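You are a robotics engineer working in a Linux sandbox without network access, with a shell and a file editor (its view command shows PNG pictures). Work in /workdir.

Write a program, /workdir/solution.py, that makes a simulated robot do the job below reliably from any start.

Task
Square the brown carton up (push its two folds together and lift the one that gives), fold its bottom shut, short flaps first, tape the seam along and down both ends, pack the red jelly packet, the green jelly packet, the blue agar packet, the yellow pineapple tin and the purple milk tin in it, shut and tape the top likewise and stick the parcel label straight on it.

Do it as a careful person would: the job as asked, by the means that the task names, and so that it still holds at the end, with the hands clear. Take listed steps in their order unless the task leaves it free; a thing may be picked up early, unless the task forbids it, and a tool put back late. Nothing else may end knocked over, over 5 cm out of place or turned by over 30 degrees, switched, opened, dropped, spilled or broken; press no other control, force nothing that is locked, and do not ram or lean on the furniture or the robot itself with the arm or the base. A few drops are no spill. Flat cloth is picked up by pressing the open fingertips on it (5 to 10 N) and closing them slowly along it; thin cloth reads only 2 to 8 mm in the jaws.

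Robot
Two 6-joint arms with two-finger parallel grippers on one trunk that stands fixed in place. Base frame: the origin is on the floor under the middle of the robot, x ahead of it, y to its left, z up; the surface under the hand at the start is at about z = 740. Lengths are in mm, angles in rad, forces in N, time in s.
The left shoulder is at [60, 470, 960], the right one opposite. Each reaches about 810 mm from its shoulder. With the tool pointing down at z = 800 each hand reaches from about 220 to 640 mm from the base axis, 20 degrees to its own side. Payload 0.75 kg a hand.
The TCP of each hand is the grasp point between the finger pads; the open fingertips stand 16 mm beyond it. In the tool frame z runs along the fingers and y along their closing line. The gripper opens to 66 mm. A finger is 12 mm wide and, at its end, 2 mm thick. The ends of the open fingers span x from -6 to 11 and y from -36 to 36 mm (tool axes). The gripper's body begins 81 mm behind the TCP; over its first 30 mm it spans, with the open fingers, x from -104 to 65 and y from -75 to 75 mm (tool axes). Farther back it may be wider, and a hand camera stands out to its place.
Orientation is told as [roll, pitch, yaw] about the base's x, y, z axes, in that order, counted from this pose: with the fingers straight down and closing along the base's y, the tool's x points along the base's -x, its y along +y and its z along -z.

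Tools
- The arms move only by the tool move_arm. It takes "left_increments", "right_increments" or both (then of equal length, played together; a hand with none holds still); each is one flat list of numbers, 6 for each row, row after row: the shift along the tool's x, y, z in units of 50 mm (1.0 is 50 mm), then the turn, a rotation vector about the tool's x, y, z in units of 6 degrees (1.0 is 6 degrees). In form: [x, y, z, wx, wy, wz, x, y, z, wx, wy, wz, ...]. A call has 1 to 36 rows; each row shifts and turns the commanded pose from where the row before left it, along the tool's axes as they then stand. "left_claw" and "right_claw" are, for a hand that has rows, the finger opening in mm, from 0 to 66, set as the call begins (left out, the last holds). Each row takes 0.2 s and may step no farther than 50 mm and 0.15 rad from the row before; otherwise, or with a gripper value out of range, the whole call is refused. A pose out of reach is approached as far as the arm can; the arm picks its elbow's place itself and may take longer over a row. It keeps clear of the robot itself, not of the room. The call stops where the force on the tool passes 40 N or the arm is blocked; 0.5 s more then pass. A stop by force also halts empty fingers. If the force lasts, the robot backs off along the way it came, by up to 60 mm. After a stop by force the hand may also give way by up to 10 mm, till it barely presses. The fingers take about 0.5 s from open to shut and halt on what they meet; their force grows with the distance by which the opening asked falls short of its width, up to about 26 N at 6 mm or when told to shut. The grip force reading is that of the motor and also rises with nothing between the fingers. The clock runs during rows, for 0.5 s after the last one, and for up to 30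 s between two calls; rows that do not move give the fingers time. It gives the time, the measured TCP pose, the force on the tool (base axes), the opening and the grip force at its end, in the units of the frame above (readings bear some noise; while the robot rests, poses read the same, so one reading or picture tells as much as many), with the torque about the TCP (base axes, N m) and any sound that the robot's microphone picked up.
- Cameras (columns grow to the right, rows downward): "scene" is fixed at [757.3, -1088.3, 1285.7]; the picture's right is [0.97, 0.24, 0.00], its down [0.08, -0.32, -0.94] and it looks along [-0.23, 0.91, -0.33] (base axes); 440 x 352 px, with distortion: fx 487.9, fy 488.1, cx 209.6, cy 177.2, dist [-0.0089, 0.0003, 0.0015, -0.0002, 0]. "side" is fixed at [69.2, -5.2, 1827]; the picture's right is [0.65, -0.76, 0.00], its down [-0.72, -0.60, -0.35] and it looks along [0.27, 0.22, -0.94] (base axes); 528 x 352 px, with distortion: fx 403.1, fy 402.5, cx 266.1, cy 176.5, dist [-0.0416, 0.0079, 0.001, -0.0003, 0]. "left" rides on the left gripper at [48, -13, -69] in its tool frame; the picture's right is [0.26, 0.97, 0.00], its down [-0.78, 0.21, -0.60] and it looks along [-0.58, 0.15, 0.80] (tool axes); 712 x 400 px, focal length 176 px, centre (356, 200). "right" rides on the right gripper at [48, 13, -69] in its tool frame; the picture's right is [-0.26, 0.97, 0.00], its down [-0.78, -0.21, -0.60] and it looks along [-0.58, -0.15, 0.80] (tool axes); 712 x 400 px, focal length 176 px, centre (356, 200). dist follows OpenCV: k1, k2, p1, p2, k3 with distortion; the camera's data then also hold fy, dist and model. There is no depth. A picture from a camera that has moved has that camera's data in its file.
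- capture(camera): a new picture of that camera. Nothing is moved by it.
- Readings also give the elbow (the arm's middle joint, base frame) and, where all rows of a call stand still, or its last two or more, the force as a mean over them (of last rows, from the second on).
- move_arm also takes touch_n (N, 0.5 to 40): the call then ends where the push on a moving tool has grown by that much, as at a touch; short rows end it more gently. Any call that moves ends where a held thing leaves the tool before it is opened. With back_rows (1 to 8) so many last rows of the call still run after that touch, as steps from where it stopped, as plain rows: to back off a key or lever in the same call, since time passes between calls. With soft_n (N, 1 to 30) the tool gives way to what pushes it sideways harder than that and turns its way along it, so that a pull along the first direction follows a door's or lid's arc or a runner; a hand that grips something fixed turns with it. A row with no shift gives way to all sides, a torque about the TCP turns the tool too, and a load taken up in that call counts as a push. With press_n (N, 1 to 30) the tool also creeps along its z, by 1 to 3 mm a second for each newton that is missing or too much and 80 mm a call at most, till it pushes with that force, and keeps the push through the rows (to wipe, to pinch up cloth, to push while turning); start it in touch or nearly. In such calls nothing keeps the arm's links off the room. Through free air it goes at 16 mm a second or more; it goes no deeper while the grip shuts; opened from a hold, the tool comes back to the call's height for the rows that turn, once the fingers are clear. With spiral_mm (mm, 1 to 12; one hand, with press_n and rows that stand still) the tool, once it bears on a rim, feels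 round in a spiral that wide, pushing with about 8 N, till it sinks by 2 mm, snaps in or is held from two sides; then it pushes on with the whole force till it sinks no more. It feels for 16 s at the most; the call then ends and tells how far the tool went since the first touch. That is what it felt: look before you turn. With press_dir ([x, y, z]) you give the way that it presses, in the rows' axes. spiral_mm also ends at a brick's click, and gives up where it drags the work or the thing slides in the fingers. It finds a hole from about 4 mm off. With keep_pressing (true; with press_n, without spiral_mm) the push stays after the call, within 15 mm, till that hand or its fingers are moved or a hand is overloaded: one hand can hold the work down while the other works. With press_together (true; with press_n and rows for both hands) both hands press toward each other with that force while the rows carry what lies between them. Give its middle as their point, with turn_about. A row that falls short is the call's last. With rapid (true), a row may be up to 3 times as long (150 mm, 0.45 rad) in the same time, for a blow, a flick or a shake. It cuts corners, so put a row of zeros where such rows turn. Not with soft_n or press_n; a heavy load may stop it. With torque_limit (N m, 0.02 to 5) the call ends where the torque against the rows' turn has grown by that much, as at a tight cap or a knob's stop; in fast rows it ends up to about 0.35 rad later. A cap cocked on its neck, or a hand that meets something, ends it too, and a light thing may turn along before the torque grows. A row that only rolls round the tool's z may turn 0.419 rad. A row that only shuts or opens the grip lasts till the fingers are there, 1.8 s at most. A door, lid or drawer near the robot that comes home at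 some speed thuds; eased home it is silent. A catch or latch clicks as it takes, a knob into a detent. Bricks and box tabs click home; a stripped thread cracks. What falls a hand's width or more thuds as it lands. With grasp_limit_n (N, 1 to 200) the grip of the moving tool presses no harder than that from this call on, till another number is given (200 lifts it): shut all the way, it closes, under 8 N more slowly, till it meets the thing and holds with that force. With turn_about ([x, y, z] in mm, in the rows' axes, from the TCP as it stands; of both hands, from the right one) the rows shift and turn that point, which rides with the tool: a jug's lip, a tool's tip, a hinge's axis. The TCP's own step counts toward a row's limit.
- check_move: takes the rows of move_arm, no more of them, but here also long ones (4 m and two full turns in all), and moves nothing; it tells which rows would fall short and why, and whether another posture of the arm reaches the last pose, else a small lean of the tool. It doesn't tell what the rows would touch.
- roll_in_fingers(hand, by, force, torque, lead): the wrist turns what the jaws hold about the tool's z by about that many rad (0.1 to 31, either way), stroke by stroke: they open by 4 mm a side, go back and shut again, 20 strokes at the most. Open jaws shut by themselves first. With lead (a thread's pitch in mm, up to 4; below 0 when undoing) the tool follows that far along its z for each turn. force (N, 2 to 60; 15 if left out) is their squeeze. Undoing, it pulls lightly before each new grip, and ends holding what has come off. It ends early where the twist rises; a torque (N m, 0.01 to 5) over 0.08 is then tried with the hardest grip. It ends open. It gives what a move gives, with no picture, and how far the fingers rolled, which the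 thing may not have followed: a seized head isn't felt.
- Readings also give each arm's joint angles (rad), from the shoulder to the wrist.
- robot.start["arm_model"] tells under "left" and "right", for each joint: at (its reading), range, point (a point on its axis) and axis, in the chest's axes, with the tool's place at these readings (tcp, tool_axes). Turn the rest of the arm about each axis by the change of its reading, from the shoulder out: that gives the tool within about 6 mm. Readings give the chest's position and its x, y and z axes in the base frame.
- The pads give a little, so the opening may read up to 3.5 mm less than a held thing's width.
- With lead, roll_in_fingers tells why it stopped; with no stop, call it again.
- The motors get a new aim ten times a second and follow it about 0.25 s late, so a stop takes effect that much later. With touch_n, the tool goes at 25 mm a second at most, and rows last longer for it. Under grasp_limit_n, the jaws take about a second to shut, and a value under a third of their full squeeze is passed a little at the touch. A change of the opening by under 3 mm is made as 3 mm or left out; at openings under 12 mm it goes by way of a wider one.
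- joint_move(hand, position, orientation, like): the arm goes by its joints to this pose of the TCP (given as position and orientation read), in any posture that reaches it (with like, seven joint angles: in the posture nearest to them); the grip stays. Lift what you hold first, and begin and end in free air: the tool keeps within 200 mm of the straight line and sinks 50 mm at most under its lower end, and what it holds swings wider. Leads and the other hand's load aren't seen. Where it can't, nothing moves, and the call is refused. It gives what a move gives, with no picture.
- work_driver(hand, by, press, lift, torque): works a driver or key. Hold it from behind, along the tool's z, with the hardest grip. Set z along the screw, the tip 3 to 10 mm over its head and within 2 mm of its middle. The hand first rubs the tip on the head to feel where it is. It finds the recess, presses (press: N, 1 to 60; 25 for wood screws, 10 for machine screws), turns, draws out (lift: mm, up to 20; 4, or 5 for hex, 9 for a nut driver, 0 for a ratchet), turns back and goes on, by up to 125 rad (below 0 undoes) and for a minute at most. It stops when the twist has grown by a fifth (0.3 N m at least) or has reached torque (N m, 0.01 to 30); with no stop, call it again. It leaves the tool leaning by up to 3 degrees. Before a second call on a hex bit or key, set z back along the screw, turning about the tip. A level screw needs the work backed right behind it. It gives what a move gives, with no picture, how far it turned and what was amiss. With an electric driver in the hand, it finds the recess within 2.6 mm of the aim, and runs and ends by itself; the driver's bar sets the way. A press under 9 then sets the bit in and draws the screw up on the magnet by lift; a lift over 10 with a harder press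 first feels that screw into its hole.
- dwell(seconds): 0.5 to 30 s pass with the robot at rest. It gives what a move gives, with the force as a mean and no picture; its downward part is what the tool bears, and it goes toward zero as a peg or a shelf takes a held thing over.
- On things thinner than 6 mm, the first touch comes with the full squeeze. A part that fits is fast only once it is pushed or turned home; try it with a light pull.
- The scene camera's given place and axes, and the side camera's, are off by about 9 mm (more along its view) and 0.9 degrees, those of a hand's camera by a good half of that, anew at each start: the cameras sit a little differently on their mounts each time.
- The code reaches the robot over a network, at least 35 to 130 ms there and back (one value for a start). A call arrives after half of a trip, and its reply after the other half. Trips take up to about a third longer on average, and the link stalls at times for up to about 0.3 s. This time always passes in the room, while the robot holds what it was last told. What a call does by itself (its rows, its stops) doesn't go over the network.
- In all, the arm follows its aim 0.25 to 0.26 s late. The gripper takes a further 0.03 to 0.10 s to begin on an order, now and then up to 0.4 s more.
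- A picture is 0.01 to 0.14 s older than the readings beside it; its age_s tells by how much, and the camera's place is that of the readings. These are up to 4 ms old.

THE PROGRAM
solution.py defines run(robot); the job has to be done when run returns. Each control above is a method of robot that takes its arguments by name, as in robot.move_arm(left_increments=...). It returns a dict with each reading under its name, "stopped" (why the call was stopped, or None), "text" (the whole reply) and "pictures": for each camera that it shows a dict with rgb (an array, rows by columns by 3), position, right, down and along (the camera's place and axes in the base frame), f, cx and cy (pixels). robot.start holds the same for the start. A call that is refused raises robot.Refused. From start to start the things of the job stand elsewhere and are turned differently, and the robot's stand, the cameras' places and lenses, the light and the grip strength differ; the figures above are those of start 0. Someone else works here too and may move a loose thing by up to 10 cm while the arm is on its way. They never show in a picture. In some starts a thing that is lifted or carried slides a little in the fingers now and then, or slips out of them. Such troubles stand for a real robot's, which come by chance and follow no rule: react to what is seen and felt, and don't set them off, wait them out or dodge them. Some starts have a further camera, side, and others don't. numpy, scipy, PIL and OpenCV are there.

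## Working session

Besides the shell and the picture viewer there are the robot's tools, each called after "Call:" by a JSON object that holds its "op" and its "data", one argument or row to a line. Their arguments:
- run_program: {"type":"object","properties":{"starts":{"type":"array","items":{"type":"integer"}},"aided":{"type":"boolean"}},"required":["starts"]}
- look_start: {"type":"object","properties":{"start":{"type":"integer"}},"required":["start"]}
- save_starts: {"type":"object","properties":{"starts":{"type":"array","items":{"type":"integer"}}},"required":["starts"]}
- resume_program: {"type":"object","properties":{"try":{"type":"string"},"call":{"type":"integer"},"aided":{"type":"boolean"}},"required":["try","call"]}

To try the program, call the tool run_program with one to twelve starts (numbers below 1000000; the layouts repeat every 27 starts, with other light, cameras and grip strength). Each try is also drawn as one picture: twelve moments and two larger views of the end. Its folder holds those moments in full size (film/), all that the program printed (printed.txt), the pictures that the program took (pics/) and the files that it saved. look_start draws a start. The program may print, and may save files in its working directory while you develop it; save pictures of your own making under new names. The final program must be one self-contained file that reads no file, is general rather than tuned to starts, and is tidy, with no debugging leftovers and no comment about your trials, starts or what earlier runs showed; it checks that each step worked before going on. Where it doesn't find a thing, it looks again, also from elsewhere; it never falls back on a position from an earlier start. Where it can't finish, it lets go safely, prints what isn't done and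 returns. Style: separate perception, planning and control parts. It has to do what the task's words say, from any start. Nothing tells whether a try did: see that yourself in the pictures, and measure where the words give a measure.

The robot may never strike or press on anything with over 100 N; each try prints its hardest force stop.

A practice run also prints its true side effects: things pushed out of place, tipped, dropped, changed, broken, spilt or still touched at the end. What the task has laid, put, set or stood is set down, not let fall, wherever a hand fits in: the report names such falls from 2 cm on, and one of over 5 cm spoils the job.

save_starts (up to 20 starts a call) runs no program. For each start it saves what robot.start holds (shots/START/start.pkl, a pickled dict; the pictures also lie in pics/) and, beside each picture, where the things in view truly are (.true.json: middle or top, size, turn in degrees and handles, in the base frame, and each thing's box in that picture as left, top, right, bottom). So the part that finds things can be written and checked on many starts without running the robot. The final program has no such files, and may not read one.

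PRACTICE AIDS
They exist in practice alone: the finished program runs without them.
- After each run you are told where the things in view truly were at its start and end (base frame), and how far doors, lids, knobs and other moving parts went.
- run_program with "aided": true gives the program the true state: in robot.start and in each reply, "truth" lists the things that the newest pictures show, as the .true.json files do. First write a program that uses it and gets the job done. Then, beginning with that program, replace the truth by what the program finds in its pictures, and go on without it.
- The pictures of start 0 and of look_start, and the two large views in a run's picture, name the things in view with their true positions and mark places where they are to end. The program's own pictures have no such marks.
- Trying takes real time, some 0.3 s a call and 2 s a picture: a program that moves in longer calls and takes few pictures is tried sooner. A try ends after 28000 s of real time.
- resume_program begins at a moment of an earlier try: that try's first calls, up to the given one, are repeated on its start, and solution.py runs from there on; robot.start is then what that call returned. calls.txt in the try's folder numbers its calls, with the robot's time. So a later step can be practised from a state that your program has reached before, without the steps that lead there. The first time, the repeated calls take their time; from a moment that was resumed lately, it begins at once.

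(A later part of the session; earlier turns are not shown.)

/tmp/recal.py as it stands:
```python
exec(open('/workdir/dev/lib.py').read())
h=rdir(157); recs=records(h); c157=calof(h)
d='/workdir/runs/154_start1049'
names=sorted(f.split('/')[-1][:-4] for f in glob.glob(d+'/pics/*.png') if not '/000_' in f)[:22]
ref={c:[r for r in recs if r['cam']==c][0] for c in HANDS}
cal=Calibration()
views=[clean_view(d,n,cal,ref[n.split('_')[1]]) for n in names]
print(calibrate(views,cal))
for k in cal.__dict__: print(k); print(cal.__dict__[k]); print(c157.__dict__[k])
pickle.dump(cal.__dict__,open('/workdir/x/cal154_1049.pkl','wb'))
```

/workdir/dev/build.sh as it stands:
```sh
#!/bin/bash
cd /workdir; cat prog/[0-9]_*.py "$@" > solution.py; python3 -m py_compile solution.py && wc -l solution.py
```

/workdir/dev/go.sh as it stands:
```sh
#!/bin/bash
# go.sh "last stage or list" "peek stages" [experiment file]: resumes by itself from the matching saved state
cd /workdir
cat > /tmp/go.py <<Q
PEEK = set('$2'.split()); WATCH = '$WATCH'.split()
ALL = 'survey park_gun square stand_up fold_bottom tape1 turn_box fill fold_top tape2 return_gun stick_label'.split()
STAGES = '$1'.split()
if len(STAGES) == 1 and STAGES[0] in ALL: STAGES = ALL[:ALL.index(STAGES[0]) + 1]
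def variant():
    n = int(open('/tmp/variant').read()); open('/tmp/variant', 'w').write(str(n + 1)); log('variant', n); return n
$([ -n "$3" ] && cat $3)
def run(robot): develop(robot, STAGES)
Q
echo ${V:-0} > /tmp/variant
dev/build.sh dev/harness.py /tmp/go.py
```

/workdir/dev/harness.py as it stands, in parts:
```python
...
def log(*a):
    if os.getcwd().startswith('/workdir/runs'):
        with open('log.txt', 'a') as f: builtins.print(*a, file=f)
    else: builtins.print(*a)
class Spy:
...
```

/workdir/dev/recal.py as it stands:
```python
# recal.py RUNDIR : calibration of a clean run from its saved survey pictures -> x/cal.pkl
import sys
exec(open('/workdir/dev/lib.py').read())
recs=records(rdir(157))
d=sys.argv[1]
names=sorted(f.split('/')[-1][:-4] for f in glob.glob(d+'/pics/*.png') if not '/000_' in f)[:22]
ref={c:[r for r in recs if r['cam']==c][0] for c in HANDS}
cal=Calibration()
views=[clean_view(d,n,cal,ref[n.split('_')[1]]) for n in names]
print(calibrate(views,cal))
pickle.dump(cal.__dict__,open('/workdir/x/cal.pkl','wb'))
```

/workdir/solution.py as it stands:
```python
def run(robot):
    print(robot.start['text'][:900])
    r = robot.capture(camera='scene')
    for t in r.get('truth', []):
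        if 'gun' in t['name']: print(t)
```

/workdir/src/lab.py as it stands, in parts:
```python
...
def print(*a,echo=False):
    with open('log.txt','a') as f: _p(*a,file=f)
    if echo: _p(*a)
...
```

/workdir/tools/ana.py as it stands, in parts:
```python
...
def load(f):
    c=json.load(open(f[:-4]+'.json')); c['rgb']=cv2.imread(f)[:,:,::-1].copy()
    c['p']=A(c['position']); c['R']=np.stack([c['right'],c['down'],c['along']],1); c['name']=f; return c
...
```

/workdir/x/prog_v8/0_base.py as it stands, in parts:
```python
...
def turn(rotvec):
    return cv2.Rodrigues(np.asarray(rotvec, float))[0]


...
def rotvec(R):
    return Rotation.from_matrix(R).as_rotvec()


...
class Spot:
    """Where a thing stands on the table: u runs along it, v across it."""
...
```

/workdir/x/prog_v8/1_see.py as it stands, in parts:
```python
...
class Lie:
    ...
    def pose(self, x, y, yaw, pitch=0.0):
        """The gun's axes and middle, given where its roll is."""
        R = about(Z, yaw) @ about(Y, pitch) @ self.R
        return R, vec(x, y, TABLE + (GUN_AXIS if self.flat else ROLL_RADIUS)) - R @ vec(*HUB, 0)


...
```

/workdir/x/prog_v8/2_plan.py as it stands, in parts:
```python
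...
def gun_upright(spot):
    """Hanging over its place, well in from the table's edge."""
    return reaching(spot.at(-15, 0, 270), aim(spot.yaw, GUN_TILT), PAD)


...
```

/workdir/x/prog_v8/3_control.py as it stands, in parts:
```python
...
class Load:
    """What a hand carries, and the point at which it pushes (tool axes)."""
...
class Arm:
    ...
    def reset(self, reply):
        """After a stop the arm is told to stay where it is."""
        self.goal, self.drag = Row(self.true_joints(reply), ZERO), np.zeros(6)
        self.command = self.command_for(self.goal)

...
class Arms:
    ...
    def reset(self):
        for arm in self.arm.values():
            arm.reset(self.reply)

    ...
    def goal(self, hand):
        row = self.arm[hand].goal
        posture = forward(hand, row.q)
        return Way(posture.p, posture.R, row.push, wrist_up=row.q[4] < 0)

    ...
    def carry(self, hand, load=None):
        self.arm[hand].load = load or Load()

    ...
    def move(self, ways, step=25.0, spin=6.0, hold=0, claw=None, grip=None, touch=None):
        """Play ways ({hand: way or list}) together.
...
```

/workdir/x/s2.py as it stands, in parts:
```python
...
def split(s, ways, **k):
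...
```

Call:
{"op": "resume_program", "data": {
  "try": "180_start1084",
  "call": 311,
  "aided": true
}}

```text
start 1084: the program ran to its end; ended at 747 s after 1 calls; force stops 0; side effects: pc gun is still touched; picture: runs/184_start1084/film.png
truly, at the start (base frame, mm): brown carton middle [482.0, -19.0, 742.0], turned -80.0 degrees; red jelly packet middle [306.0, 181.0, 755.0], turned -79.0 degrees; brown carton inside top [443.0, -26.0, 818.0], turned -80.0 degrees; green jelly packet middle [397.0, 225.0, 755.0], turned -103.0 degrees; blue agar packet middle [428.0, 332.0, 752.0], turned -68.0 degrees; yellow pineapple tin middle [312.0, 337.0, 758.0], turned -91.0 degrees; purple milk tin middle [370.0, -501.0, 757.0], turned -76.0 degrees; parcel label middle [577.0, 294.0, 815.0], turned -110.0 degrees; brown carton front bottom flap middle [399.0, -33.0, 742.0], turned to 0.0 degrees (shut 90.0, open 0.0); brown carton left bottom flap middle [398.0, -3.0, 748.0], turned to 0.0 degrees (shut 90.0, open 0.0); brown carton back bottom flap middle [424.0, -181.0, 751.0], turned to 0.0 degrees (shut 90.0, open 0.0); label feeder middle [602.0, 286.0, 777.0], turned -110.0 degrees; brown carton right bottom flap middle [433.0, -210.0, 744.0], turned to -0.0 degrees (shut 90.0, open 0.0); brown carton left wall middle [477.0, 11.0, 748.0], turned to 2.0 degrees (shut 90.0, open 0.0); brown carton back wall middle [507.0, -167.0, 751.0], turned to 178.0 degrees (shut 90.0, open 0.0); brown carton left top flap middle [556.0, 24.0, 748.0], turned to 0.0 degrees (shut 90.0, open 0.0)
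truly, at the end (base frame, mm): brown carton middle [453.0, 52.0, 787.0], turned -52.0 degrees; red jelly packet middle [460.0, -19.0, 762.0], turned -52.0 degrees; brown carton inside top [393.0, 4.0, 748.0], turned -52.0 degrees; green jelly packet middle [400.0, -67.0, 762.0], turned -53.0 degrees; blue agar packet middle [328.0, 32.0, 759.0], turned -51.0 degrees; yellow pineapple tin middle [382.0, 78.0, 765.0], turned -64.0 degrees; purple milk tin middle [407.0, 20.0, 761.0], turned -67.0 degrees; parcel label middle [577.0, 294.0, 815.0], turned -110.0 degrees; brown carton left top flap middle [353.0, 57.0, 829.0], turned to 90.0 degrees (shut 90.0, open 0.0); brown carton front top flap middle [423.0, 28.0, 833.0], turned to 90.3 degrees (shut 90.0, open 0.0); brown carton back top flap middle [366.0, -25.0, 833.0], turned to 90.3 degrees (shut 90.0, open 0.0); red tape gun middle [436.0, -211.0, 1011.0], turned 132.0 degrees; brown carton left wall middle [328.0, 85.0, 787.0], turned to 87.5 degrees (shut 90.0, open 0.0); brown carton right top flap middle [436.0, -53.0, 829.0], turned to 90.0 degrees (shut 90.0, open 0.0); brown carton back wall middle [336.0, -48.0, 787.0], turned to 92.5 degrees (shut 90.0, open 0.0); brown carton left bottom flap middle [353.0, 57.0, 745.0], turned to 89.8 degrees (shut 90.0, open 0.0)
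truly, parts that move: brown carton front bottom flap turns from 90 (shut) to 0 (open) degrees: 0 at the start, -1.5 to 90.5 on the way, 90.1 at the end; brown carton left bottom flap turns from 90 (shut) to 0 (open) degrees: 0 at the start, -0.6 to 172 on the way, 89.8 at the end; brown carton back bottom flap turns from 90 (shut) to 0 (open) degrees: 0 at the start, -1.5 to 90.6 on the way, 90.1 at the end; brown carton right bottom flap turns from 90 (shut) to 0 (open) degrees: -0 at the start, -1.9 to 172 on the way, 89.7 at the end; brown carton left wall turns from 90 (shut) to 0 (open) degrees: 2 at the start, 2 to 135 on the way, 87.5 at the end; brown carton back wall turns from 90 (shut) to 0 (open) degrees: 178 at the start, 45 to 178 on the way, 92.5 at the end; brown carton left top flap turns from 90 (shut) to 0 (open) degrees: 0 at the start, -75.2 to 117.5 on the way, 90 at the end; brown carton back top flap turns from 90 (shut) to 0 (open) degrees: 0 at the start, -81.4 to 90.3 on the way, 90.3 at the end
time: 747.3
left_position: [373.0, 39.0, 909.4]
left_orientation: [-0.04, -0.796, -1.367]
left_force: [0.0, -1.1, -5.8]
left_wrist_torque: [-0.06, -0.14, 0.19]
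left_finger_gap: 66.1
left_finger_force: 0.0
left_joint angles: [0.782, 0.368, 0.0, 1.803, 1.033, 0.52, -1.412]
left_elbow: [176.0, 354.8, 1218.0]
right_position: [457.0, -241.8, 1076.7]
right_orientation: [0.558, -0.803, 0.194]
right_force: [9.5, 3.3, -3.6]
right_wrist_torque: [-0.08, -0.22, -0.1]
right_finger_gap: 22.4
right_finger_force: 24.2
right_joint angles: [0.326, -0.12, 0.0, 1.929, 0.82, 0.653, -0.604]
right_elbow: [82.2, -463.0, 1265.1]
left joints allow a turn about the tool's z of: [1.571, -4.363]
chest position: [-0.0, -0.2, 960.1]
chest axes: [[1.0, 0.0, -0.0001], [0.0, 1.0, 0.0], [0.0001, 0.0, 1.0]]
{'name': 'red tape gun', 'centre': [436.0, -211.0, 1011.0], 'size': [307.0, 125.0, 58.0], 'yaw': 132.0, 'tilt': 91, 'foot_top_z': [846.0, 1176.0], 'handles': [[463.0, -243.0, 1096.0]]}
```

```bash
cd /workdir && cat > dev/letgos.py <<'E'
"""letgos.py RUN...: where in the call sequence a clean run let go and tried again."""
import sys,glob,re
for r in sys.argv[1:]:
    for d in sorted(glob.glob(f'/workdir/runs/{int(r):03d}_*')):
        L=[l.split() for l in open(d+'/calls.txt')]
        s=''.join({'capture':'c','joint_move':'J','dwell':'d'}.get(l[3],'m') for l in L)
        out=[]
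        for m in re.finditer('JmJ',s):
            i=m.start(); pre=s[:i]; k=len(pre)-len(pre.rstrip('m'))
            out.append(f"call {i+1} t{L[i][1]} after {k}m [{pre[-k-14:-k]}] nd={pre.count('d')}")
        if out: print(d[14:],len(s),*out,sep='\n     ')
E
python3 dev/letgos.py 170 174 180; ls runs | awk -F_ '{print $1}' | uniq -c | awk '$1>=8' | tail -12 | tr '\n' ';'
```

```text
170_start1057
     415
     call 287 t691.1 after 9m [cmcmmmmdmmccmc] nd=2
     call 305 t722.5 after 3m [mJmcmcmcmcmcmc] nd=2
     call 324 t756.0 after 4m [mJmcmcmcmcmcmc] nd=2
     call 342 t789.2 after 3m [mJmcmcmcmcmcmc] nd=2
     call 360 t821.8 after 3m [mJmcmcmcmcmcmc] nd=2
     call 378 t855.1 after 3m [mJmcmcmcmcmcmc] nd=2
     call 396 t887.4 after 3m [mJmcmcmcmcmcmc] nd=2
     call 413 t916.2 after 2m [mJmcmcmcmcmcmc] nd=2
170_start1058
     391
     call 220 t501.0 after 5m [mmmmmcmmmmmcmc] nd=1
170_start1060
     388
     call 205 t483.6 after 5m [mmmmmcmmmmmcmc] nd=1
174_start1062
     395
     call 238 t540.6 after 2m [mmmmcmcmmmmmmc] nd=1
174_start1063
     282
     call 231 t553.0 after 5m [mmmmmcmmmmmcmc] nd=1
     call 280 t627.8 after 2m [mmmcmcmcmcmcmc] nd=1
174_start1064
     388
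     call 335 t815.1 after 6m [mmmmmmccmccmmc] nd=2
174_start1066
     392
     call 193 t463.8 after 5m [mccmmmmmmmccmc] nd=1
174_start1069
     391
     call 206 t483.5 after 5m [mmmmmcmmmmmcmc] nd=1
174_start1071
     419
     call 234 t544.3 after 6m [mmmmmcmmmmmcmc] nd=1
174_start1072
     391
     call 192 t470.5 after 5m [mccmmmmmmmccmc] nd=1
174_start1073
     483
     call 85 t171.2 after 6m [mmmmmmmmmmmmcc] nd=0
     call 235 t531.8 after 4m [mmmmmcmmmmmcmc] nd=1
     call 264 t575.3 after 4m [mccmccmccmccmc] nd=1
     call 293 t614.0 after 4m [mccmccmccmccmc] nd=1
180_start1082
     395
     call 84 t166.8 after 6m [mmmmmmmmmmmmcc] nd=0
180_start1084
     408
     call 315 t756.6 after 21m [cmcmmmmmmmmcmc] nd=2
     call 343 t817.4 after 13m [mJmcmcmcmcmcmc] nd=2
180_start1085
     438
     call 145 t335.7 after 21m [cmcmmmmmmmmcmc] nd=1
     call 166 t374.3 after 6m [mJmcmcmcmcmcmc] nd=1
     call 253 t568.4 after 6m [mmmmmcmmmmmcmc] nd=1
     12 102;     12 109;     12 111;     10 120;     10 138;     10 145;     10 154;     10 164;      8 165;     10 170;     12 174;     12 180;
```

```bash
cd /workdir && python3 dev/recal.py runs/180_start1085 && cat > x/probe4.py <<'E'
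def develop(robot, stages):
    R = Spy(robot); job = Job(R); R.tag = 'p'; arms = job.arms
    job.calibration.__dict__.update(pickle.load(open('/workdir/x/cal.pkl', 'rb')))
    arms.carry('right', Load(GUN_WEIGHT, GUN_MIDDLE)); arms.reset()
    a, b = arms.goal('right'), gun_upright(Spot(485, -570, 0))
    def pk():
        for cam in ('right', 'scene'):
            R.capture(camera=cam); t = R.seen.get('red tape gun')
            if t:
                P = arms.pose('right'); log('     gun', t['centre'], t['tilt'], t.get('foot_top_z'), 'in tool', P.R.T @ (np.array(t['centre']) - P.p), 'handle', P.R.T @ (np.array(t['handles'][0]) - P.p)); return
    pk()
    for k in (0.2, 0.4, 0.6, 0.7, 0.8, 0.9, 1, 1, 1):
        try: arms.move({'right': Way(a.p + (b.p - a.p) * k, a.R @ turn(rotvec(a.R.T @ b.R) * k))}, step=10)
        except Stopped: pk(); break
        pk()
E
dev/go.sh "x y" "" x/probe4.py
```

```text
Spot(x=np.float64(484.55798133761726), y=np.float64(-0.3921312456794325), yaw=np.float64(-90.6299113550954))
2763 solution.py
```

Call:
{"op": "resume_program", "data": {
  "try": "180_start1085",
  "call": 141,
  "aided": true
}}

```text
start 1085: the program ran to its end; ended at 340 s after 19 calls; force stops 0; side effects: pc gun is still touched; picture: runs/185_start1085/film.png
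truly, at the start (base frame, mm): red jelly packet middle [342.0, 278.0, 755.0], turned -88.0 degrees; brown carton inside top [447.0, 3.0, 818.0], turned -91.0 degrees; green jelly packet middle [411.0, 265.0, 755.0], turned -89.0 degrees; blue agar packet middle [434.0, 377.0, 752.0], turned -83.0 degrees; yellow pineapple tin middle [330.0, 401.0, 758.0], turned -116.0 degrees; purple milk tin middle [351.0, -435.0, 757.0], turned -80.0 degrees; parcel label middle [560.0, 298.0, 815.0], turned -104.0 degrees; brown carton back bottom flap middle [400.0, -146.0, 751.0], turned to 0.0 degrees (shut 90.0, open 0.0); brown carton front bottom flap middle [402.0, 3.0, 742.0], turned to 0.0 degrees (shut 90.0, open 0.0); brown carton left bottom flap middle [407.0, 33.0, 748.0], turned to 0.0 degrees (shut 90.0, open 0.0); brown carton right bottom flap middle [404.0, -177.0, 744.0], turned to -0.0 degrees (shut 90.0, open 0.0); brown carton back wall middle [484.0, -148.0, 751.0], turned to 178.0 degrees (shut 90.0, open 0.0); brown carton left wall middle [487.0, 32.0, 748.0], turned to 2.0 degrees (shut 90.0, open 0.0); brown carton right wall middle [484.0, -178.0, 744.0], turned to 2.0 degrees (shut 90.0, open 0.0); brown carton back top flap middle [568.0, -149.0, 751.0], turned to 0.0 degrees (shut 90.0, open 0.0); brown carton front top flap middle [570.0, 1.0, 742.0], turned to 0.0 degrees (shut 90.0, open 0.0)
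truly, at the end (base frame, mm): brown carton middle [343.0, -44.0, 861.0], turned -48.0 degrees; red jelly packet middle [342.0, 278.0, 755.0], turned -88.0 degrees; brown carton inside top [400.0, 8.0, 901.0], turned -48.0 degrees; green jelly packet middle [411.0, 265.0, 755.0], turned -89.0 degrees; blue agar packet middle [434.0, 377.0, 752.0], turned -83.0 degrees; yellow pineapple tin middle [330.0, 401.0, 758.0], turned -116.0 degrees; purple milk tin middle [351.0, -435.0, 757.0], turned -80.0 degrees; parcel label middle [560.0, 298.0, 815.0], turned -104.0 degrees; brown carton left bottom flap middle [354.0, 56.0, 897.0], turned to 99.2 degrees (shut 90.0, open 0.0); red tape gun middle [468.0, -553.0, 948.0], turned -62.0 degrees; brown carton back bottom flap middle [433.0, 29.0, 907.0], turned to 90.6 degrees (shut 90.0, open 0.0); brown carton front bottom flap middle [371.0, -18.0, 907.0], turned to 90.5 degrees (shut 90.0, open 0.0); brown carton left wall middle [330.0, 85.0, 861.0], turned to 87.4 degrees (shut 90.0, open 0.0); brown carton right bottom flap middle [450.0, -45.0, 896.0], turned to 100.4 degrees (shut 90.0, open 0.0); brown carton back wall middle [461.0, 55.0, 861.0], turned to 92.6 degrees (shut 90.0, open 0.0); brown carton right wall middle [474.0, -74.0, 861.0], turned to 87.4 degrees (shut 90.0, open 0.0)
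truly, parts that move: brown carton back bottom flap turns from 90 (shut) to 0 (open) degrees: 0 at the start, 0 to 90.6 on the way, 90.6 at the end; brown carton front bottom flap turns from 90 (shut) to 0 (open) degrees: 0 at the start, 0 to 90.5 on the way, 90.5 at the end; brown carton left bottom flap turns from 90 (shut) to 0 (open) degrees: 0 at the start, 0 to 99.2 on the way, 99.2 at the end; brown carton right bottom flap turns from 90 (shut) to 0 (open) degrees: -0 at the start, -0 to 100.4 on the way, 100.4 at the end; brown carton back wall turns from 90 (shut) to 0 (open) degrees: 178 at the start, 92.6 to 178 on the way, 92.6 at the end; brown carton left wall turns from 90 (shut) to 0 (open) degrees: 2 at the start, 2 to 87.4 on the way, 87.4 at the end; brown carton right wall turns from 90 (shut) to 0 (open) degrees: 2 at the start, 2 to 87.4 on the way, 87.4 at the end; brown carton back top flap turns from 90 (shut) to 0 (open) degrees: 0 at the start, 0 to 0 on the way, 0 at the end
```

```bash
cd /workdir && cat $(ls -d runs/* | tail -1)/log.txt; dev/build.sh
```

```text
     gun [464.0, -202.0, 1090.0] 90 [925.0, 1255.0] in tool [48.6 14.7 52.3] handle [-24.8   3.6  -6.5]
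#2 p r [475 -304 1124] e[-2 0 0] F[9 1 -1] g22/30  
     gun [464.0, -271.0, 1060.0] 92 [896.0, 1224.0] in tool [48.9 15.2 52.1] handle [-25.2   3.5  -6.6]
#4 p r [471 -371 1096] e[-3 -1 -1] F[8 0 -3] g22/30  
     gun [466.0, -341.0, 1031.0] 92 [869.0, 1193.0] in tool [47.4 16.  51.1] handle [-26.    3.5  -8.1]
#6 p r [466 -436 1070] e[-4 0 1] F[7 -2 -3] g22/30  
     gun [467.0, -410.0, 1004.0] 91 [844.0, 1163.0] in tool [48.  15.7 50.6] handle [-25.2   2.7  -7.8]
#8 p r [464 -470 1057] e[-4 0 1] F[7 -1 -2] g22/30  
     gun [468.0, -445.0, 990.0] 91 [832.0, 1148.0] in tool [47.7 16.7 51.3] handle [-25.5   3.4  -7.4]
#10 p r [462 -503 1046] e[-5 1 3] F[0 0 -1] g22/30  
     gun [469.0, -480.0, 978.0] 90 [822.0, 1133.0] in tool [47.9 16.9 51.2] handle [-24.6   2.9  -7.3]
#12 p r [460 -537 1032] e[-4 0 3] F[0 -1 -1] g22/29  
     gun [469.0, -517.0, 963.0] 90 [809.0, 1117.0] in tool [48.8 16.5 50.7] handle [-25.    2.7  -6.9]
#14 p r [457 -569 1017] e[-6 1 2] F[-1 0 1] g22/30  
     gun [468.0, -553.0, 948.0] 89 [792.0, 1104.0] in tool [48.4 16.5 50.9] handle [-25.3   2.4  -7.5]
#16 p r [457 -569 1017] e[-6 1 1] F[-1 1 0] g22/30  
     gun [468.0, -553.0, 948.0] 89 [792.0, 1104.0] in tool [47.8 16.5 50.4] handle [-25.8   2.4  -8.1]
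#18 p r [457 -569 1017] e[-6 1 1] F[0 0 0] g22/30  
     gun [468.0, -553.0, 948.0] 89 [792.0, 1104.0] in tool [47.8 16.5 50.4] handle [-25.8   2.4  -8.1]
2634 solution.py
```

```bash
cd /workdir && cmp solution.py x/final_v8.py
```

```text
(no output)
```

Call:
{"op": "run_program", "data": {
  "starts": [1086,1087,1088,1089,1090,1091,1092,1093,1094,1095,1096,1097]
}}

```text
start 1086: the program ran to its end; ended at 1045 s after 447 calls; force stops 0; side effects: none; picture: runs/186_start1086/film.png
truly, at the start (base frame, mm): brown carton middle [436.0, 23.0, 742.0], turned -77.0 degrees; red jelly packet middle [348.0, 277.0, 755.0], turned -92.0 degrees; brown carton inside top [397.0, 14.0, 818.0], turned -77.0 degrees; green jelly packet middle [415.0, 260.0, 755.0], turned -90.0 degrees; blue agar packet middle [434.0, 402.0, 752.0], turned -75.0 degrees; yellow pineapple tin middle [314.0, 392.0, 758.0], turned -85.0 degrees; purple milk tin middle [379.0, -428.0, 757.0], turned -95.0 degrees; parcel label middle [555.0, 304.0, 815.0], turned -66.0 degrees; brown carton left wall middle [429.0, 52.0, 748.0], turned to 2.0 degrees (shut 90.0, open 0.0); brown carton left bottom flap middle [351.0, 34.0, 748.0], turned to 0.0 degrees (shut 90.0, open 0.0); label feeder middle [579.0, 314.0, 777.0], turned -66.0 degrees; brown carton left top flap middle [507.0, 70.0, 748.0], turned to 0.0 degrees (shut 90.0, open 0.0); brown carton front bottom flap middle [354.0, 4.0, 742.0], turned to 0.0 degrees (shut 90.0, open 0.0); brown carton back bottom flap middle [387.0, -142.0, 751.0], turned to 0.0 degrees (shut 90.0, open 0.0); brown carton right bottom flap middle [398.0, -171.0, 744.0], turned to -0.0 degrees (shut 90.0, open 0.0); brown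 carton front top flap middle [518.0, 41.0, 742.0], turned to 0.0 degrees (shut 90.0, open 0.0)
truly, at the end (base frame, mm): red jelly packet middle [457.0, -20.0, 762.0], turned -53.0 degrees; brown carton inside top [389.0, 6.0, 748.0], turned -53.0 degrees; green jelly packet middle [397.0, -66.0, 762.0], turned -56.0 degrees; blue agar packet middle [327.0, 35.0, 759.0], turned -53.0 degrees; yellow pineapple tin middle [379.0, 80.0, 765.0], turned -59.0 degrees; purple milk tin middle [404.0, 20.0, 760.0], turned -73.0 degrees; parcel label middle [370.0, -15.0, 835.0], turned -143.0 degrees; red tape gun middle [446.0, -319.0, 769.0], turned 10.0 degrees; label feeder middle [579.0, 314.0, 777.0], turned -66.0 degrees; brown carton left top flap middle [351.0, 58.0, 829.0], turned to 90.0 degrees (shut 90.0, open 0.0); brown carton right top flap middle [432.0, -53.0, 829.0], turned to 90.0 degrees (shut 90.0, open 0.0); brown carton left wall middle [327.0, 88.0, 787.0], turned to 87.4 degrees (shut 90.0, open 0.0); brown carton right wall middle [456.0, -82.0, 787.0], turned to 87.4 degrees (shut 90.0, open 0.0); brown carton front top flap middle [420.0, 29.0, 833.0], turned to 90.3 degrees (shut 90.0, open 0.0); brown carton back top flap middle [363.0, -23.0, 833.0], turned to 90.3 degrees (shut 90.0, open 0.0); brown carton back wall middle [332.0, -46.0, 787.0], turned to 92.6 degrees (shut 90.0, open 0.0)
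truly, parts that move: brown carton left wall turns from 90 (shut) to 0 (open) degrees: 2 at the start, 2 to 135 on the way, 87.4 at the end; brown carton left bottom flap turns from 90 (shut) to 0 (open) degrees: 0 at the start, -1.7 to 172 on the way, 89.7 at the end; brown carton left top flap turns from 90 (shut) to 0 (open) degrees: 0 at the start, -69.9 to 113.8 on the way, 90 at the end; brown carton front bottom flap turns from 90 (shut) to 0 (open) degrees: 0 at the start, -1.4 to 90.5 on the way, 90 at the end; brown carton back bottom flap turns from 90 (shut) to 0 (open) degrees: 0 at the start, -1.5 to 90.6 on the way, 90 at the end; brown carton right bottom flap turns from 90 (shut) to 0 (open) degrees: -0 at the start, -2.2 to 172 on the way, 89.7 at the end; brown carton front top flap turns from 90 (shut) to 0 (open) degrees: 0 at the start, -69.7 to 90.5 on the way, 90.3 at the end; brown carton back wall turns from 90 (shut) to 0 (open) degrees: 178 at the start, 45 to 178 on the way, 92.6 at the end
The box is packed, taped and labelled.

start 1087: the program ran to its end; ended at 598 s after 297 calls; force stops 0; side effects: none; picture: runs/186_start1087/film.png
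truly, at the start (base frame, mm): brown carton middle [440.0, -13.0, 742.0], turned -96.0 degrees; red jelly packet middle [299.0, 198.0, 755.0], turned -99.0 degrees; brown carton inside top [401.0, -9.0, 818.0], turned -96.0 degrees; green jelly packet middle [414.0, 221.0, 755.0], turned -92.0 degrees; blue agar packet middle [407.0, 323.0, 752.0], turned -88.0 degrees; yellow pineapple tin middle [320.0, 332.0, 758.0], turned -97.0 degrees; purple milk tin middle [369.0, -496.0, 757.0], turned -90.0 degrees; parcel label middle [583.0, 287.0, 815.0], turned -105.0 degrees; brown carton front bottom flap middle [357.0, -4.0, 742.0], turned to 0.0 degrees (shut 90.0, open 0.0); brown carton left bottom flap middle [364.0, 26.0, 748.0], turned to 0.0 degrees (shut 90.0, open 0.0); brown carton back bottom flap middle [341.0, -153.0, 751.0], turned to 0.0 degrees (shut 90.0, open 0.0); brown carton left wall middle [444.0, 17.0, 748.0], turned to 2.0 degrees (shut 90.0, open 0.0); brown carton back wall middle [425.0, -162.0, 751.0], turned to 178.0 degrees (shut 90.0, open 0.0); brown carton left top flap middle [523.0, 9.0, 748.0], turned to 0.0 degrees (shut 90.0, open 0.0); brown carton front top flap middle [524.0, -22.0, 742.0], turned to 0.0 degrees (shut 90.0, open 0.0); brown carton back top flap middle [508.0, -171.0, 751.0], turned to 0.0 degrees (shut 90.0, open 0.0)
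truly, at the end (base frame, mm): brown carton middle [461.0, 69.0, 787.0], turned -51.0 degrees; red jelly packet middle [471.0, -4.0, 765.0], turned -50.0 degrees; brown carton inside top [401.0, 21.0, 748.0], turned -51.0 degrees; green jelly packet middle [412.0, -52.0, 765.0], turned -53.0 degrees; blue agar packet middle [338.0, 47.0, 762.0], turned -51.0 degrees; yellow pineapple tin middle [316.0, 329.0, 758.0], turned -99.0 degrees; purple milk tin middle [369.0, -496.0, 757.0], turned -90.0 degrees; parcel label middle [583.0, 287.0, 815.0], turned -105.0 degrees; brown carton left top flap middle [321.0, 118.0, 860.0], turned to -36.9 degrees (shut 90.0, open 0.0); label feeder middle [608.0, 280.0, 777.0], turned -105.0 degrees; brown carton front top flap middle [478.0, 83.0, 864.0], turned to -35.9 degrees (shut 90.0, open 0.0); brown carton right top flap middle [487.0, -83.0, 859.0], turned to -39.6 degrees (shut 90.0, open 0.0); red tape gun middle [481.0, -614.0, 767.0], turned -180.0 degrees; brown carton back top flap middle [327.0, -49.0, 862.0], turned to -41.0 degrees (shut 90.0, open 0.0); brown carton left wall middle [336.0, 101.0, 787.0], turned to 87.4 degrees (shut 90.0, open 0.0); brown carton right wall middle [471.0, -65.0, 787.0], turned to 87.4 degrees (shut 90.0, open 0.0)
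truly, parts that move: brown carton front bottom flap turns from 90 (shut) to 0 (open) degrees: 0 at the start, 0 to 90.6 on the way, 90.4 at the end; brown carton left bottom flap turns from 90 (shut) to 0 (open) degrees: 0 at the start, -1 to 172 on the way, 93.9 at the end; brown carton back bottom flap turns from 90 (shut) to 0 (open) degrees: 0 at the start, 0 to 90.6 on the way, 90.3 at the end; brown carton left wall turns from 90 (shut) to 0 (open) degrees: 2 at the start, 2 to 135 on the way, 87.4 at the end; brown carton back wall turns from 90 (shut) to 0 (open) degrees: 178 at the start, 45 to 178 on the way, 92.6 at the end; brown carton left top flap turns from 90 (shut) to 0 (open) degrees: 0 at the start, -72.8 to 0.7 on the way, -36.9 at the end; brown carton front top flap turns from 90 (shut) to 0 (open) degrees: 0 at the start, -71.8 to 2.7 on the way, -35.9 at the end; brown carton back top flap turns from 90 (shut) to 0 (open) degrees: 0 at the start, -80.2 to 1.6 on the way, -41 at the end
Could not pack the goods: the yellow pineapple tin is not to be found.
Not done: pack the goods; fold the top shut; tape the top; put the tape gun back; stick the label on.

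start 1088: the program ran to its end; ended at 850 s after 360 calls; force stops 0; side effects: none; picture: runs/186_start1088/film.png
truly, at the start (base frame, mm): brown carton middle [447.0, 39.0, 742.0], turned -85.0 degrees; red jelly packet middle [330.0, 239.0, 755.0], turned -96.0 degrees; brown carton inside top [408.0, 35.0, 818.0], turned -85.0 degrees; green jelly packet middle [412.0, 267.0, 755.0], turned -89.0 degrees; blue agar packet middle [386.0, 404.0, 752.0], turned -104.0 degrees; yellow pineapple tin middle [304.0, 352.0, 758.0], turned -98.0 degrees; purple milk tin middle [383.0, -430.0, 757.0], turned -99.0 degrees; parcel label middle [529.0, 260.0, 815.0], turned -71.0 degrees; brown carton back bottom flap middle [377.0, -118.0, 751.0], turned to 0.0 degrees (shut 90.0, open 0.0); brown carton front bottom flap middle [364.0, 31.0, 742.0], turned to 0.0 degrees (shut 90.0, open 0.0); brown carton left bottom flap middle [365.0, 62.0, 748.0], turned to 0.0 degrees (shut 90.0, open 0.0); brown carton back wall middle [460.0, -111.0, 751.0], turned to 178.0 degrees (shut 90.0, open 0.0); brown carton left wall middle [444.0, 69.0, 748.0], turned to 2.0 degrees (shut 90.0, open 0.0); label feeder middle [554.0, 268.0, 777.0], turned -71.0 degrees; brown carton back top flap middle [544.0, -103.0, 751.0], turned to 0.0 degrees (shut 90.0, open 0.0); brown carton front top flap middle [531.0, 46.0, 742.0], turned to 0.0 degrees (shut 90.0, open 0.0)
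truly, at the end (base frame, mm): brown carton middle [464.0, 75.0, 787.0], turned -50.0 degrees; red jelly packet middle [471.0, 2.0, 762.0], turned -51.0 degrees; brown carton inside top [405.0, 26.0, 748.0], turned -50.0 degrees; green jelly packet middle [416.0, -51.0, 762.0], turned -58.0 degrees; blue agar packet middle [341.0, 52.0, 759.0], turned -50.0 degrees; yellow pineapple tin middle [389.0, 99.0, 765.0], turned -69.0 degrees; parcel label middle [387.0, 4.0, 835.0], turned -140.0 degrees; red tape gun middle [449.0, -316.0, 769.0], turned 9.0 degrees; label feeder middle [553.0, 268.0, 777.0], turned -71.0 degrees; brown carton left top flap middle [364.0, 77.0, 829.0], turned to 90.0 degrees (shut 90.0, open 0.0); brown carton left wall middle [338.0, 105.0, 787.0], turned to 87.4 degrees (shut 90.0, open 0.0); brown carton front top flap middle [435.0, 50.0, 833.0], turned to 90.3 degrees (shut 90.0, open 0.0); brown carton right top flap middle [450.0, -30.0, 829.0], turned to 90.0 degrees (shut 90.0, open 0.0); brown carton right wall middle [476.0, -59.0, 787.0], turned to 87.4 degrees (shut 90.0, open 0.0); brown carton left bottom flap middle [364.0, 77.0, 745.0], turned to 89.7 degrees (shut 90.0, open 0.0); brown carton back top flap middle [380.0, -4.0, 833.0], turned to 90.3 degrees (shut 90.0, open 0.0)
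truly, parts that move: brown carton back bottom flap turns from 90 (shut) to 0 (open) degrees: 0 at the start, 0 to 90.6 on the way, 90 at the end; brown carton front bottom flap turns from 90 (shut) to 0 (open) degrees: 0 at the start, 0 to 90.5 on the way, 90 at the end; brown carton left bottom flap turns from 90 (shut) to 0 (open) degrees: 0 at the start, -0.9 to 172 on the way, 89.7 at the end; brown carton back wall turns from 90 (shut) to 0 (open) degrees: 178 at the start, 45 to 178 on the way, 92.6 at the end; brown carton left wall turns from 90 (shut) to 0 (open) degrees: 2 at the start, 2 to 135 on the way, 87.4 at the end; brown carton back top flap turns from 90 (shut) to 0 (open) degrees: 0 at the start, -78.5 to 90.3 on the way, 90.3 at the end; brown carton front top flap turns from 90 (shut) to 0 (open) degrees: 0 at the start, -73.5 to 90.4 on the way, 90.3 at the end; brown carton left top flap turns from 90 (shut) to 0 (open) degrees: 0 at the start, -74.4 to 116.1 on the way, 90 at the end
The box is packed, taped and labelled.

start 1089: the program ran to its end; ended at 919 s after 391 calls; force stops 0; side effects: none; picture: runs/186_start1089/film.png
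truly, at the start (base frame, mm): brown carton middle [444.0, 38.0, 742.0], turned -95.0 degrees; red jelly packet middle [331.0, 286.0, 755.0], turned -94.0 degrees; brown carton inside top [404.0, 41.0, 818.0], turned -95.0 degrees; green jelly packet middle [411.0, 271.0, 755.0], turned -94.0 degrees; blue agar packet middle [436.0, 370.0, 752.0], turned -93.0 degrees; yellow pineapple tin middle [321.0, 373.0, 758.0], turned -80.0 degrees; purple milk tin middle [376.0, -450.0, 757.0], turned -90.0 degrees; parcel label middle [526.0, 297.0, 815.0], turned -101.0 degrees; brown carton back bottom flap middle [348.0, -105.0, 751.0], turned to 0.0 degrees (shut 90.0, open 0.0); brown carton front bottom flap middle [360.0, 44.0, 742.0], turned to 0.0 degrees (shut 90.0, open 0.0); brown carton left bottom flap middle [367.0, 74.0, 748.0], turned to 0.0 degrees (shut 90.0, open 0.0); brown carton back wall middle [432.0, -112.0, 751.0], turned to 178.0 degrees (shut 90.0, open 0.0); brown carton right bottom flap middle [350.0, -135.0, 744.0], turned to -0.0 degrees (shut 90.0, open 0.0); brown carton left wall middle [446.0, 68.0, 748.0], turned to 2.0 degrees (shut 90.0, open 0.0); brown carton right wall middle [430.0, -142.0, 744.0], turned to 2.0 degrees (shut 90.0, open 0.0); label feeder middle [552.0, 292.0, 777.0], turned -101.0 degrees
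truly, at the end (base frame, mm): brown carton middle [451.0, 72.0, 787.0], turned -51.0 degrees; red jelly packet middle [459.0, -3.0, 762.0], turned -51.0 degrees; brown carton inside top [391.0, 25.0, 748.0], turned -51.0 degrees; green jelly packet middle [400.0, -51.0, 762.0], turned -55.0 degrees; blue agar packet middle [328.0, 51.0, 759.0], turned -50.0 degrees; yellow pineapple tin middle [380.0, 100.0, 765.0], turned -53.0 degrees; purple milk tin middle [401.0, 38.0, 760.0], turned -121.0 degrees; parcel label middle [373.0, 5.0, 835.0], turned -141.0 degrees; red tape gun middle [451.0, -317.0, 769.0], turned 10.0 degrees; label feeder middle [552.0, 292.0, 777.0], turned -101.0 degrees; brown carton left top flap middle [351.0, 77.0, 829.0], turned to 90.0 degrees (shut 90.0, open 0.0); brown carton left wall middle [326.0, 105.0, 787.0], turned to 87.4 degrees (shut 90.0, open 0.0); brown carton front top flap middle [421.0, 49.0, 833.0], turned to 90.3 degrees (shut 90.0, open 0.0); brown carton right top flap middle [434.0, -33.0, 829.0], turned to 90.0 degrees (shut 90.0, open 0.0); brown carton right wall middle [459.0, -62.0, 787.0], turned to 87.4 degrees (shut 90.0, open 0.0); brown carton back top flap middle [364.0, -5.0, 833.0], turned to 90.3 degrees (shut 90.0, open 0.0)
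truly, parts that move: brown carton back bottom flap turns from 90 (shut) to 0 (open) degrees: 0 at the start, 0 to 90.6 on the way, 90 at the end; brown carton front bottom flap turns from 90 (shut) to 0 (open) degrees: 0 at the start, 0 to 90.5 on the way, 90.1 at the end; brown carton left bottom flap turns from 90 (shut) to 0 (open) degrees: 0 at the start, -4.4 to 172 on the way, 89.7 at the end; brown carton back wall turns from 90 (shut) to 0 (open) degrees: 178 at the start, 45 to 178 on the way, 92.6 at the end; brown carton right bottom flap turns from 90 (shut) to 0 (open) degrees: -0 at the start, -3 to 172 on the way, 89.7 at the end; brown carton left wall turns from 90 (shut) to 0 (open) degrees: 2 at the start, 2 to 135 on the way, 87.4 at the end; brown carton right wall turns from 90 (shut) to 0 (open) degrees: 2 at the start, 2 to 135 on the way, 87.4 at the end; brown carton back top flap turns from 90 (shut) to 0 (open) degrees: 0 at the start, -79.6 to 90.3 on the way, 90.3 at the end
The box is packed, taped and labelled.

start 1090: the program ran to its end; ended at 886 s after 366 calls; force stops 0; side effects: none; picture: runs/186_start1090/film.png
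truly, at the start (base frame, mm): red jelly packet middle [349.0, 211.0, 755.0], turned -87.0 degrees; brown carton inside top [479.0, -31.0, 818.0], turned -87.0 degrees; green jelly packet middle [462.0, 190.0, 755.0], turned -93.0 degrees; blue agar packet middle [470.0, 316.0, 752.0], turned -99.0 degrees; yellow pineapple tin middle [366.0, 337.0, 758.0], turned -106.0 degrees; purple milk tin middle [429.0, -482.0, 757.0], turned -90.0 degrees; parcel label middle [574.0, 285.0, 815.0], turned -112.0 degrees; brown carton back bottom flap middle [442.0, -183.0, 751.0], turned to 0.0 degrees (shut 90.0, open 0.0); brown carton front bottom flap middle [435.0, -33.0, 742.0], turned to 0.0 degrees (shut 90.0, open 0.0); brown carton right bottom flap middle [448.0, -213.0, 744.0], turned to -0.0 degrees (shut 90.0, open 0.0); brown carton left bottom flap middle [437.0, -3.0, 748.0], turned to 0.0 degrees (shut 90.0, open 0.0); brown carton back wall middle [526.0, -179.0, 751.0], turned to 178.0 degrees (shut 90.0, open 0.0); brown carton right wall middle [528.0, -209.0, 744.0], turned to 2.0 degrees (shut 90.0, open 0.0); brown carton left wall middle [517.0, 1.0, 748.0], turned to 2.0 degrees (shut 90.0, open 0.0); label feeder middle [598.0, 275.0, 777.0], turned -112.0 degrees; brown carton back top flap middle [610.0, -175.0, 751.0], turned to 0.0 degrees (shut 90.0, open 0.0)
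truly, at the end (base frame, mm): brown carton middle [453.0, 49.0, 787.0], turned -53.0 degrees; red jelly packet middle [458.0, -23.0, 762.0], turned -53.0 degrees; brown carton inside top [391.0, 2.0, 748.0], turned -53.0 degrees; green jelly packet middle [397.0, -70.0, 762.0], turned -57.0 degrees; blue agar packet middle [328.0, 30.0, 759.0], turned -55.0 degrees; yellow pineapple tin middle [383.0, 73.0, 765.0], turned -78.0 degrees; purple milk tin middle [408.0, 16.0, 760.0], turned -79.0 degrees; parcel label middle [370.0, -19.0, 835.0], turned -143.0 degrees; red tape gun middle [496.0, -370.0, 769.0], turned 9.0 degrees; label feeder middle [598.0, 275.0, 777.0], turned -112.0 degrees; brown carton left top flap middle [353.0, 55.0, 829.0], turned to 90.0 degrees (shut 90.0, open 0.0); brown carton right top flap middle [434.0, -56.0, 829.0], turned to 90.0 degrees (shut 90.0, open 0.0); brown carton right wall middle [458.0, -86.0, 787.0], turned to 87.4 degrees (shut 90.0, open 0.0); brown carton left wall middle [329.0, 85.0, 787.0], turned to 87.4 degrees (shut 90.0, open 0.0); brown carton front top flap middle [422.0, 25.0, 833.0], turned to 90.3 degrees (shut 90.0, open 0.0); brown carton back top flap middle [365.0, -26.0, 833.0], turned to 90.3 degrees (shut 90.0, open 0.0)
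truly, parts that move: brown carton back bottom flap turns from 90 (shut) to 0 (open) degrees: 0 at the start, -1.5 to 90.5 on the way, 90 at the end; brown carton front bottom flap turns from 90 (shut) to 0 (open) degrees: 0 at the start, -1.4 to 90.6 on the way, 90.1 at the end; brown carton right bottom flap turns from 90 (shut) to 0 (open) degrees: -0 at the start, -2.3 to 172 on the way, 89.7 at the end; brown carton left bottom flap turns from 90 (shut) to 0 (open) degrees: 0 at the start, -2.1 to 172 on the way, 89.7 at the end; brown carton back wall turns from 90 (shut) to 0 (open) degrees: 178 at the start, 45 to 178 on the way, 92.6 at the end; brown carton right wall turns from 90 (shut) to 0 (open) degrees: 2 at the start, 2 to 135 on the way, 87.4 at the end; brown carton left wall turns from 90 (shut) to 0 (open) degrees: 2 at the start, 2 to 135 on the way, 87.4 at the end; brown carton back top flap turns from 90 (shut) to 0 (open) degrees: 0 at the start, -80.1 to 90.3 on the way, 90.3 at the end
The box is packed, taped and labelled.

start 1091: the program ran to its end; ended at 895 s after 367 calls; force stops 0; side effects: none; picture: runs/186_start1091/film.png
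truly, at the start (base frame, mm): brown carton middle [468.0, 183.0, 742.0], turned -89.0 degrees; red jelly packet middle [332.0, 435.0, 755.0], turned -93.0 degrees; brown carton inside top [428.0, 182.0, 818.0], turned -89.0 degrees; green jelly packet middle [410.0, 397.0, 755.0], turned -83.0 degrees; blue agar packet middle [423.0, 553.0, 752.0], turned -107.0 degrees; yellow pineapple tin middle [318.0, 554.0, 758.0], turned -92.0 degrees; purple milk tin middle [383.0, -297.0, 757.0], turned -110.0 degrees; parcel label middle [529.0, 473.0, 815.0], turned -103.0 degrees; brown carton back bottom flap middle [386.0, 32.0, 751.0], turned to 0.0 degrees (shut 90.0, open 0.0); brown carton right bottom flap middle [390.0, 2.0, 744.0], turned to -0.0 degrees (shut 90.0, open 0.0); brown carton back wall middle [470.0, 33.0, 751.0], turned to 178.0 degrees (shut 90.0, open 0.0); brown carton right wall middle [470.0, 2.0, 744.0], turned to 2.0 degrees (shut 90.0, open 0.0); brown carton front bottom flap middle [384.0, 181.0, 742.0], turned to 0.0 degrees (shut 90.0, open 0.0); label feeder middle [554.0, 467.0, 777.0], turned -103.0 degrees; brown carton left bottom flap middle [387.0, 212.0, 748.0], turned to 0.0 degrees (shut 90.0, open 0.0); red tape gun middle [460.0, -165.0, 769.0], turned 10.0 degrees
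truly, at the end (base frame, mm): brown carton middle [454.0, 53.0, 787.0], turned -51.0 degrees; red jelly packet middle [458.0, -17.0, 762.0], turned -51.0 degrees; brown carton inside top [394.0, 5.0, 748.0], turned -51.0 degrees; green jelly packet middle [401.0, -67.0, 762.0], turned -53.0 degrees; blue agar packet middle [331.0, 34.0, 759.0], turned -55.0 degrees; yellow pineapple tin middle [382.0, 81.0, 765.0], turned -65.0 degrees; purple milk tin middle [405.0, 21.0, 762.0], turned -110.0 degrees; parcel label middle [374.0, -18.0, 835.0], turned -141.0 degrees; label feeder middle [554.0, 467.0, 777.0], turned -103.0 degrees; red tape gun middle [449.0, -181.0, 769.0], turned 10.0 degrees; brown carton left top flap middle [355.0, 57.0, 829.0], turned to 90.0 degrees (shut 90.0, open 0.0); brown carton right top flap middle [438.0, -52.0, 829.0], turned to 90.0 degrees (shut 90.0, open 0.0); brown carton right wall middle [463.0, -81.0, 787.0], turned to 87.4 degrees (shut 90.0, open 0.0); brown carton left wall middle [329.0, 86.0, 787.0], turned to 87.4 degrees (shut 90.0, open 0.0); brown carton front top flap middle [424.0, 29.0, 833.0], turned to 90.3 degrees (shut 90.0, open 0.0); brown carton back top flap middle [368.0, -24.0, 833.0], turned to 90.3 degrees (shut 90.0, open 0.0)
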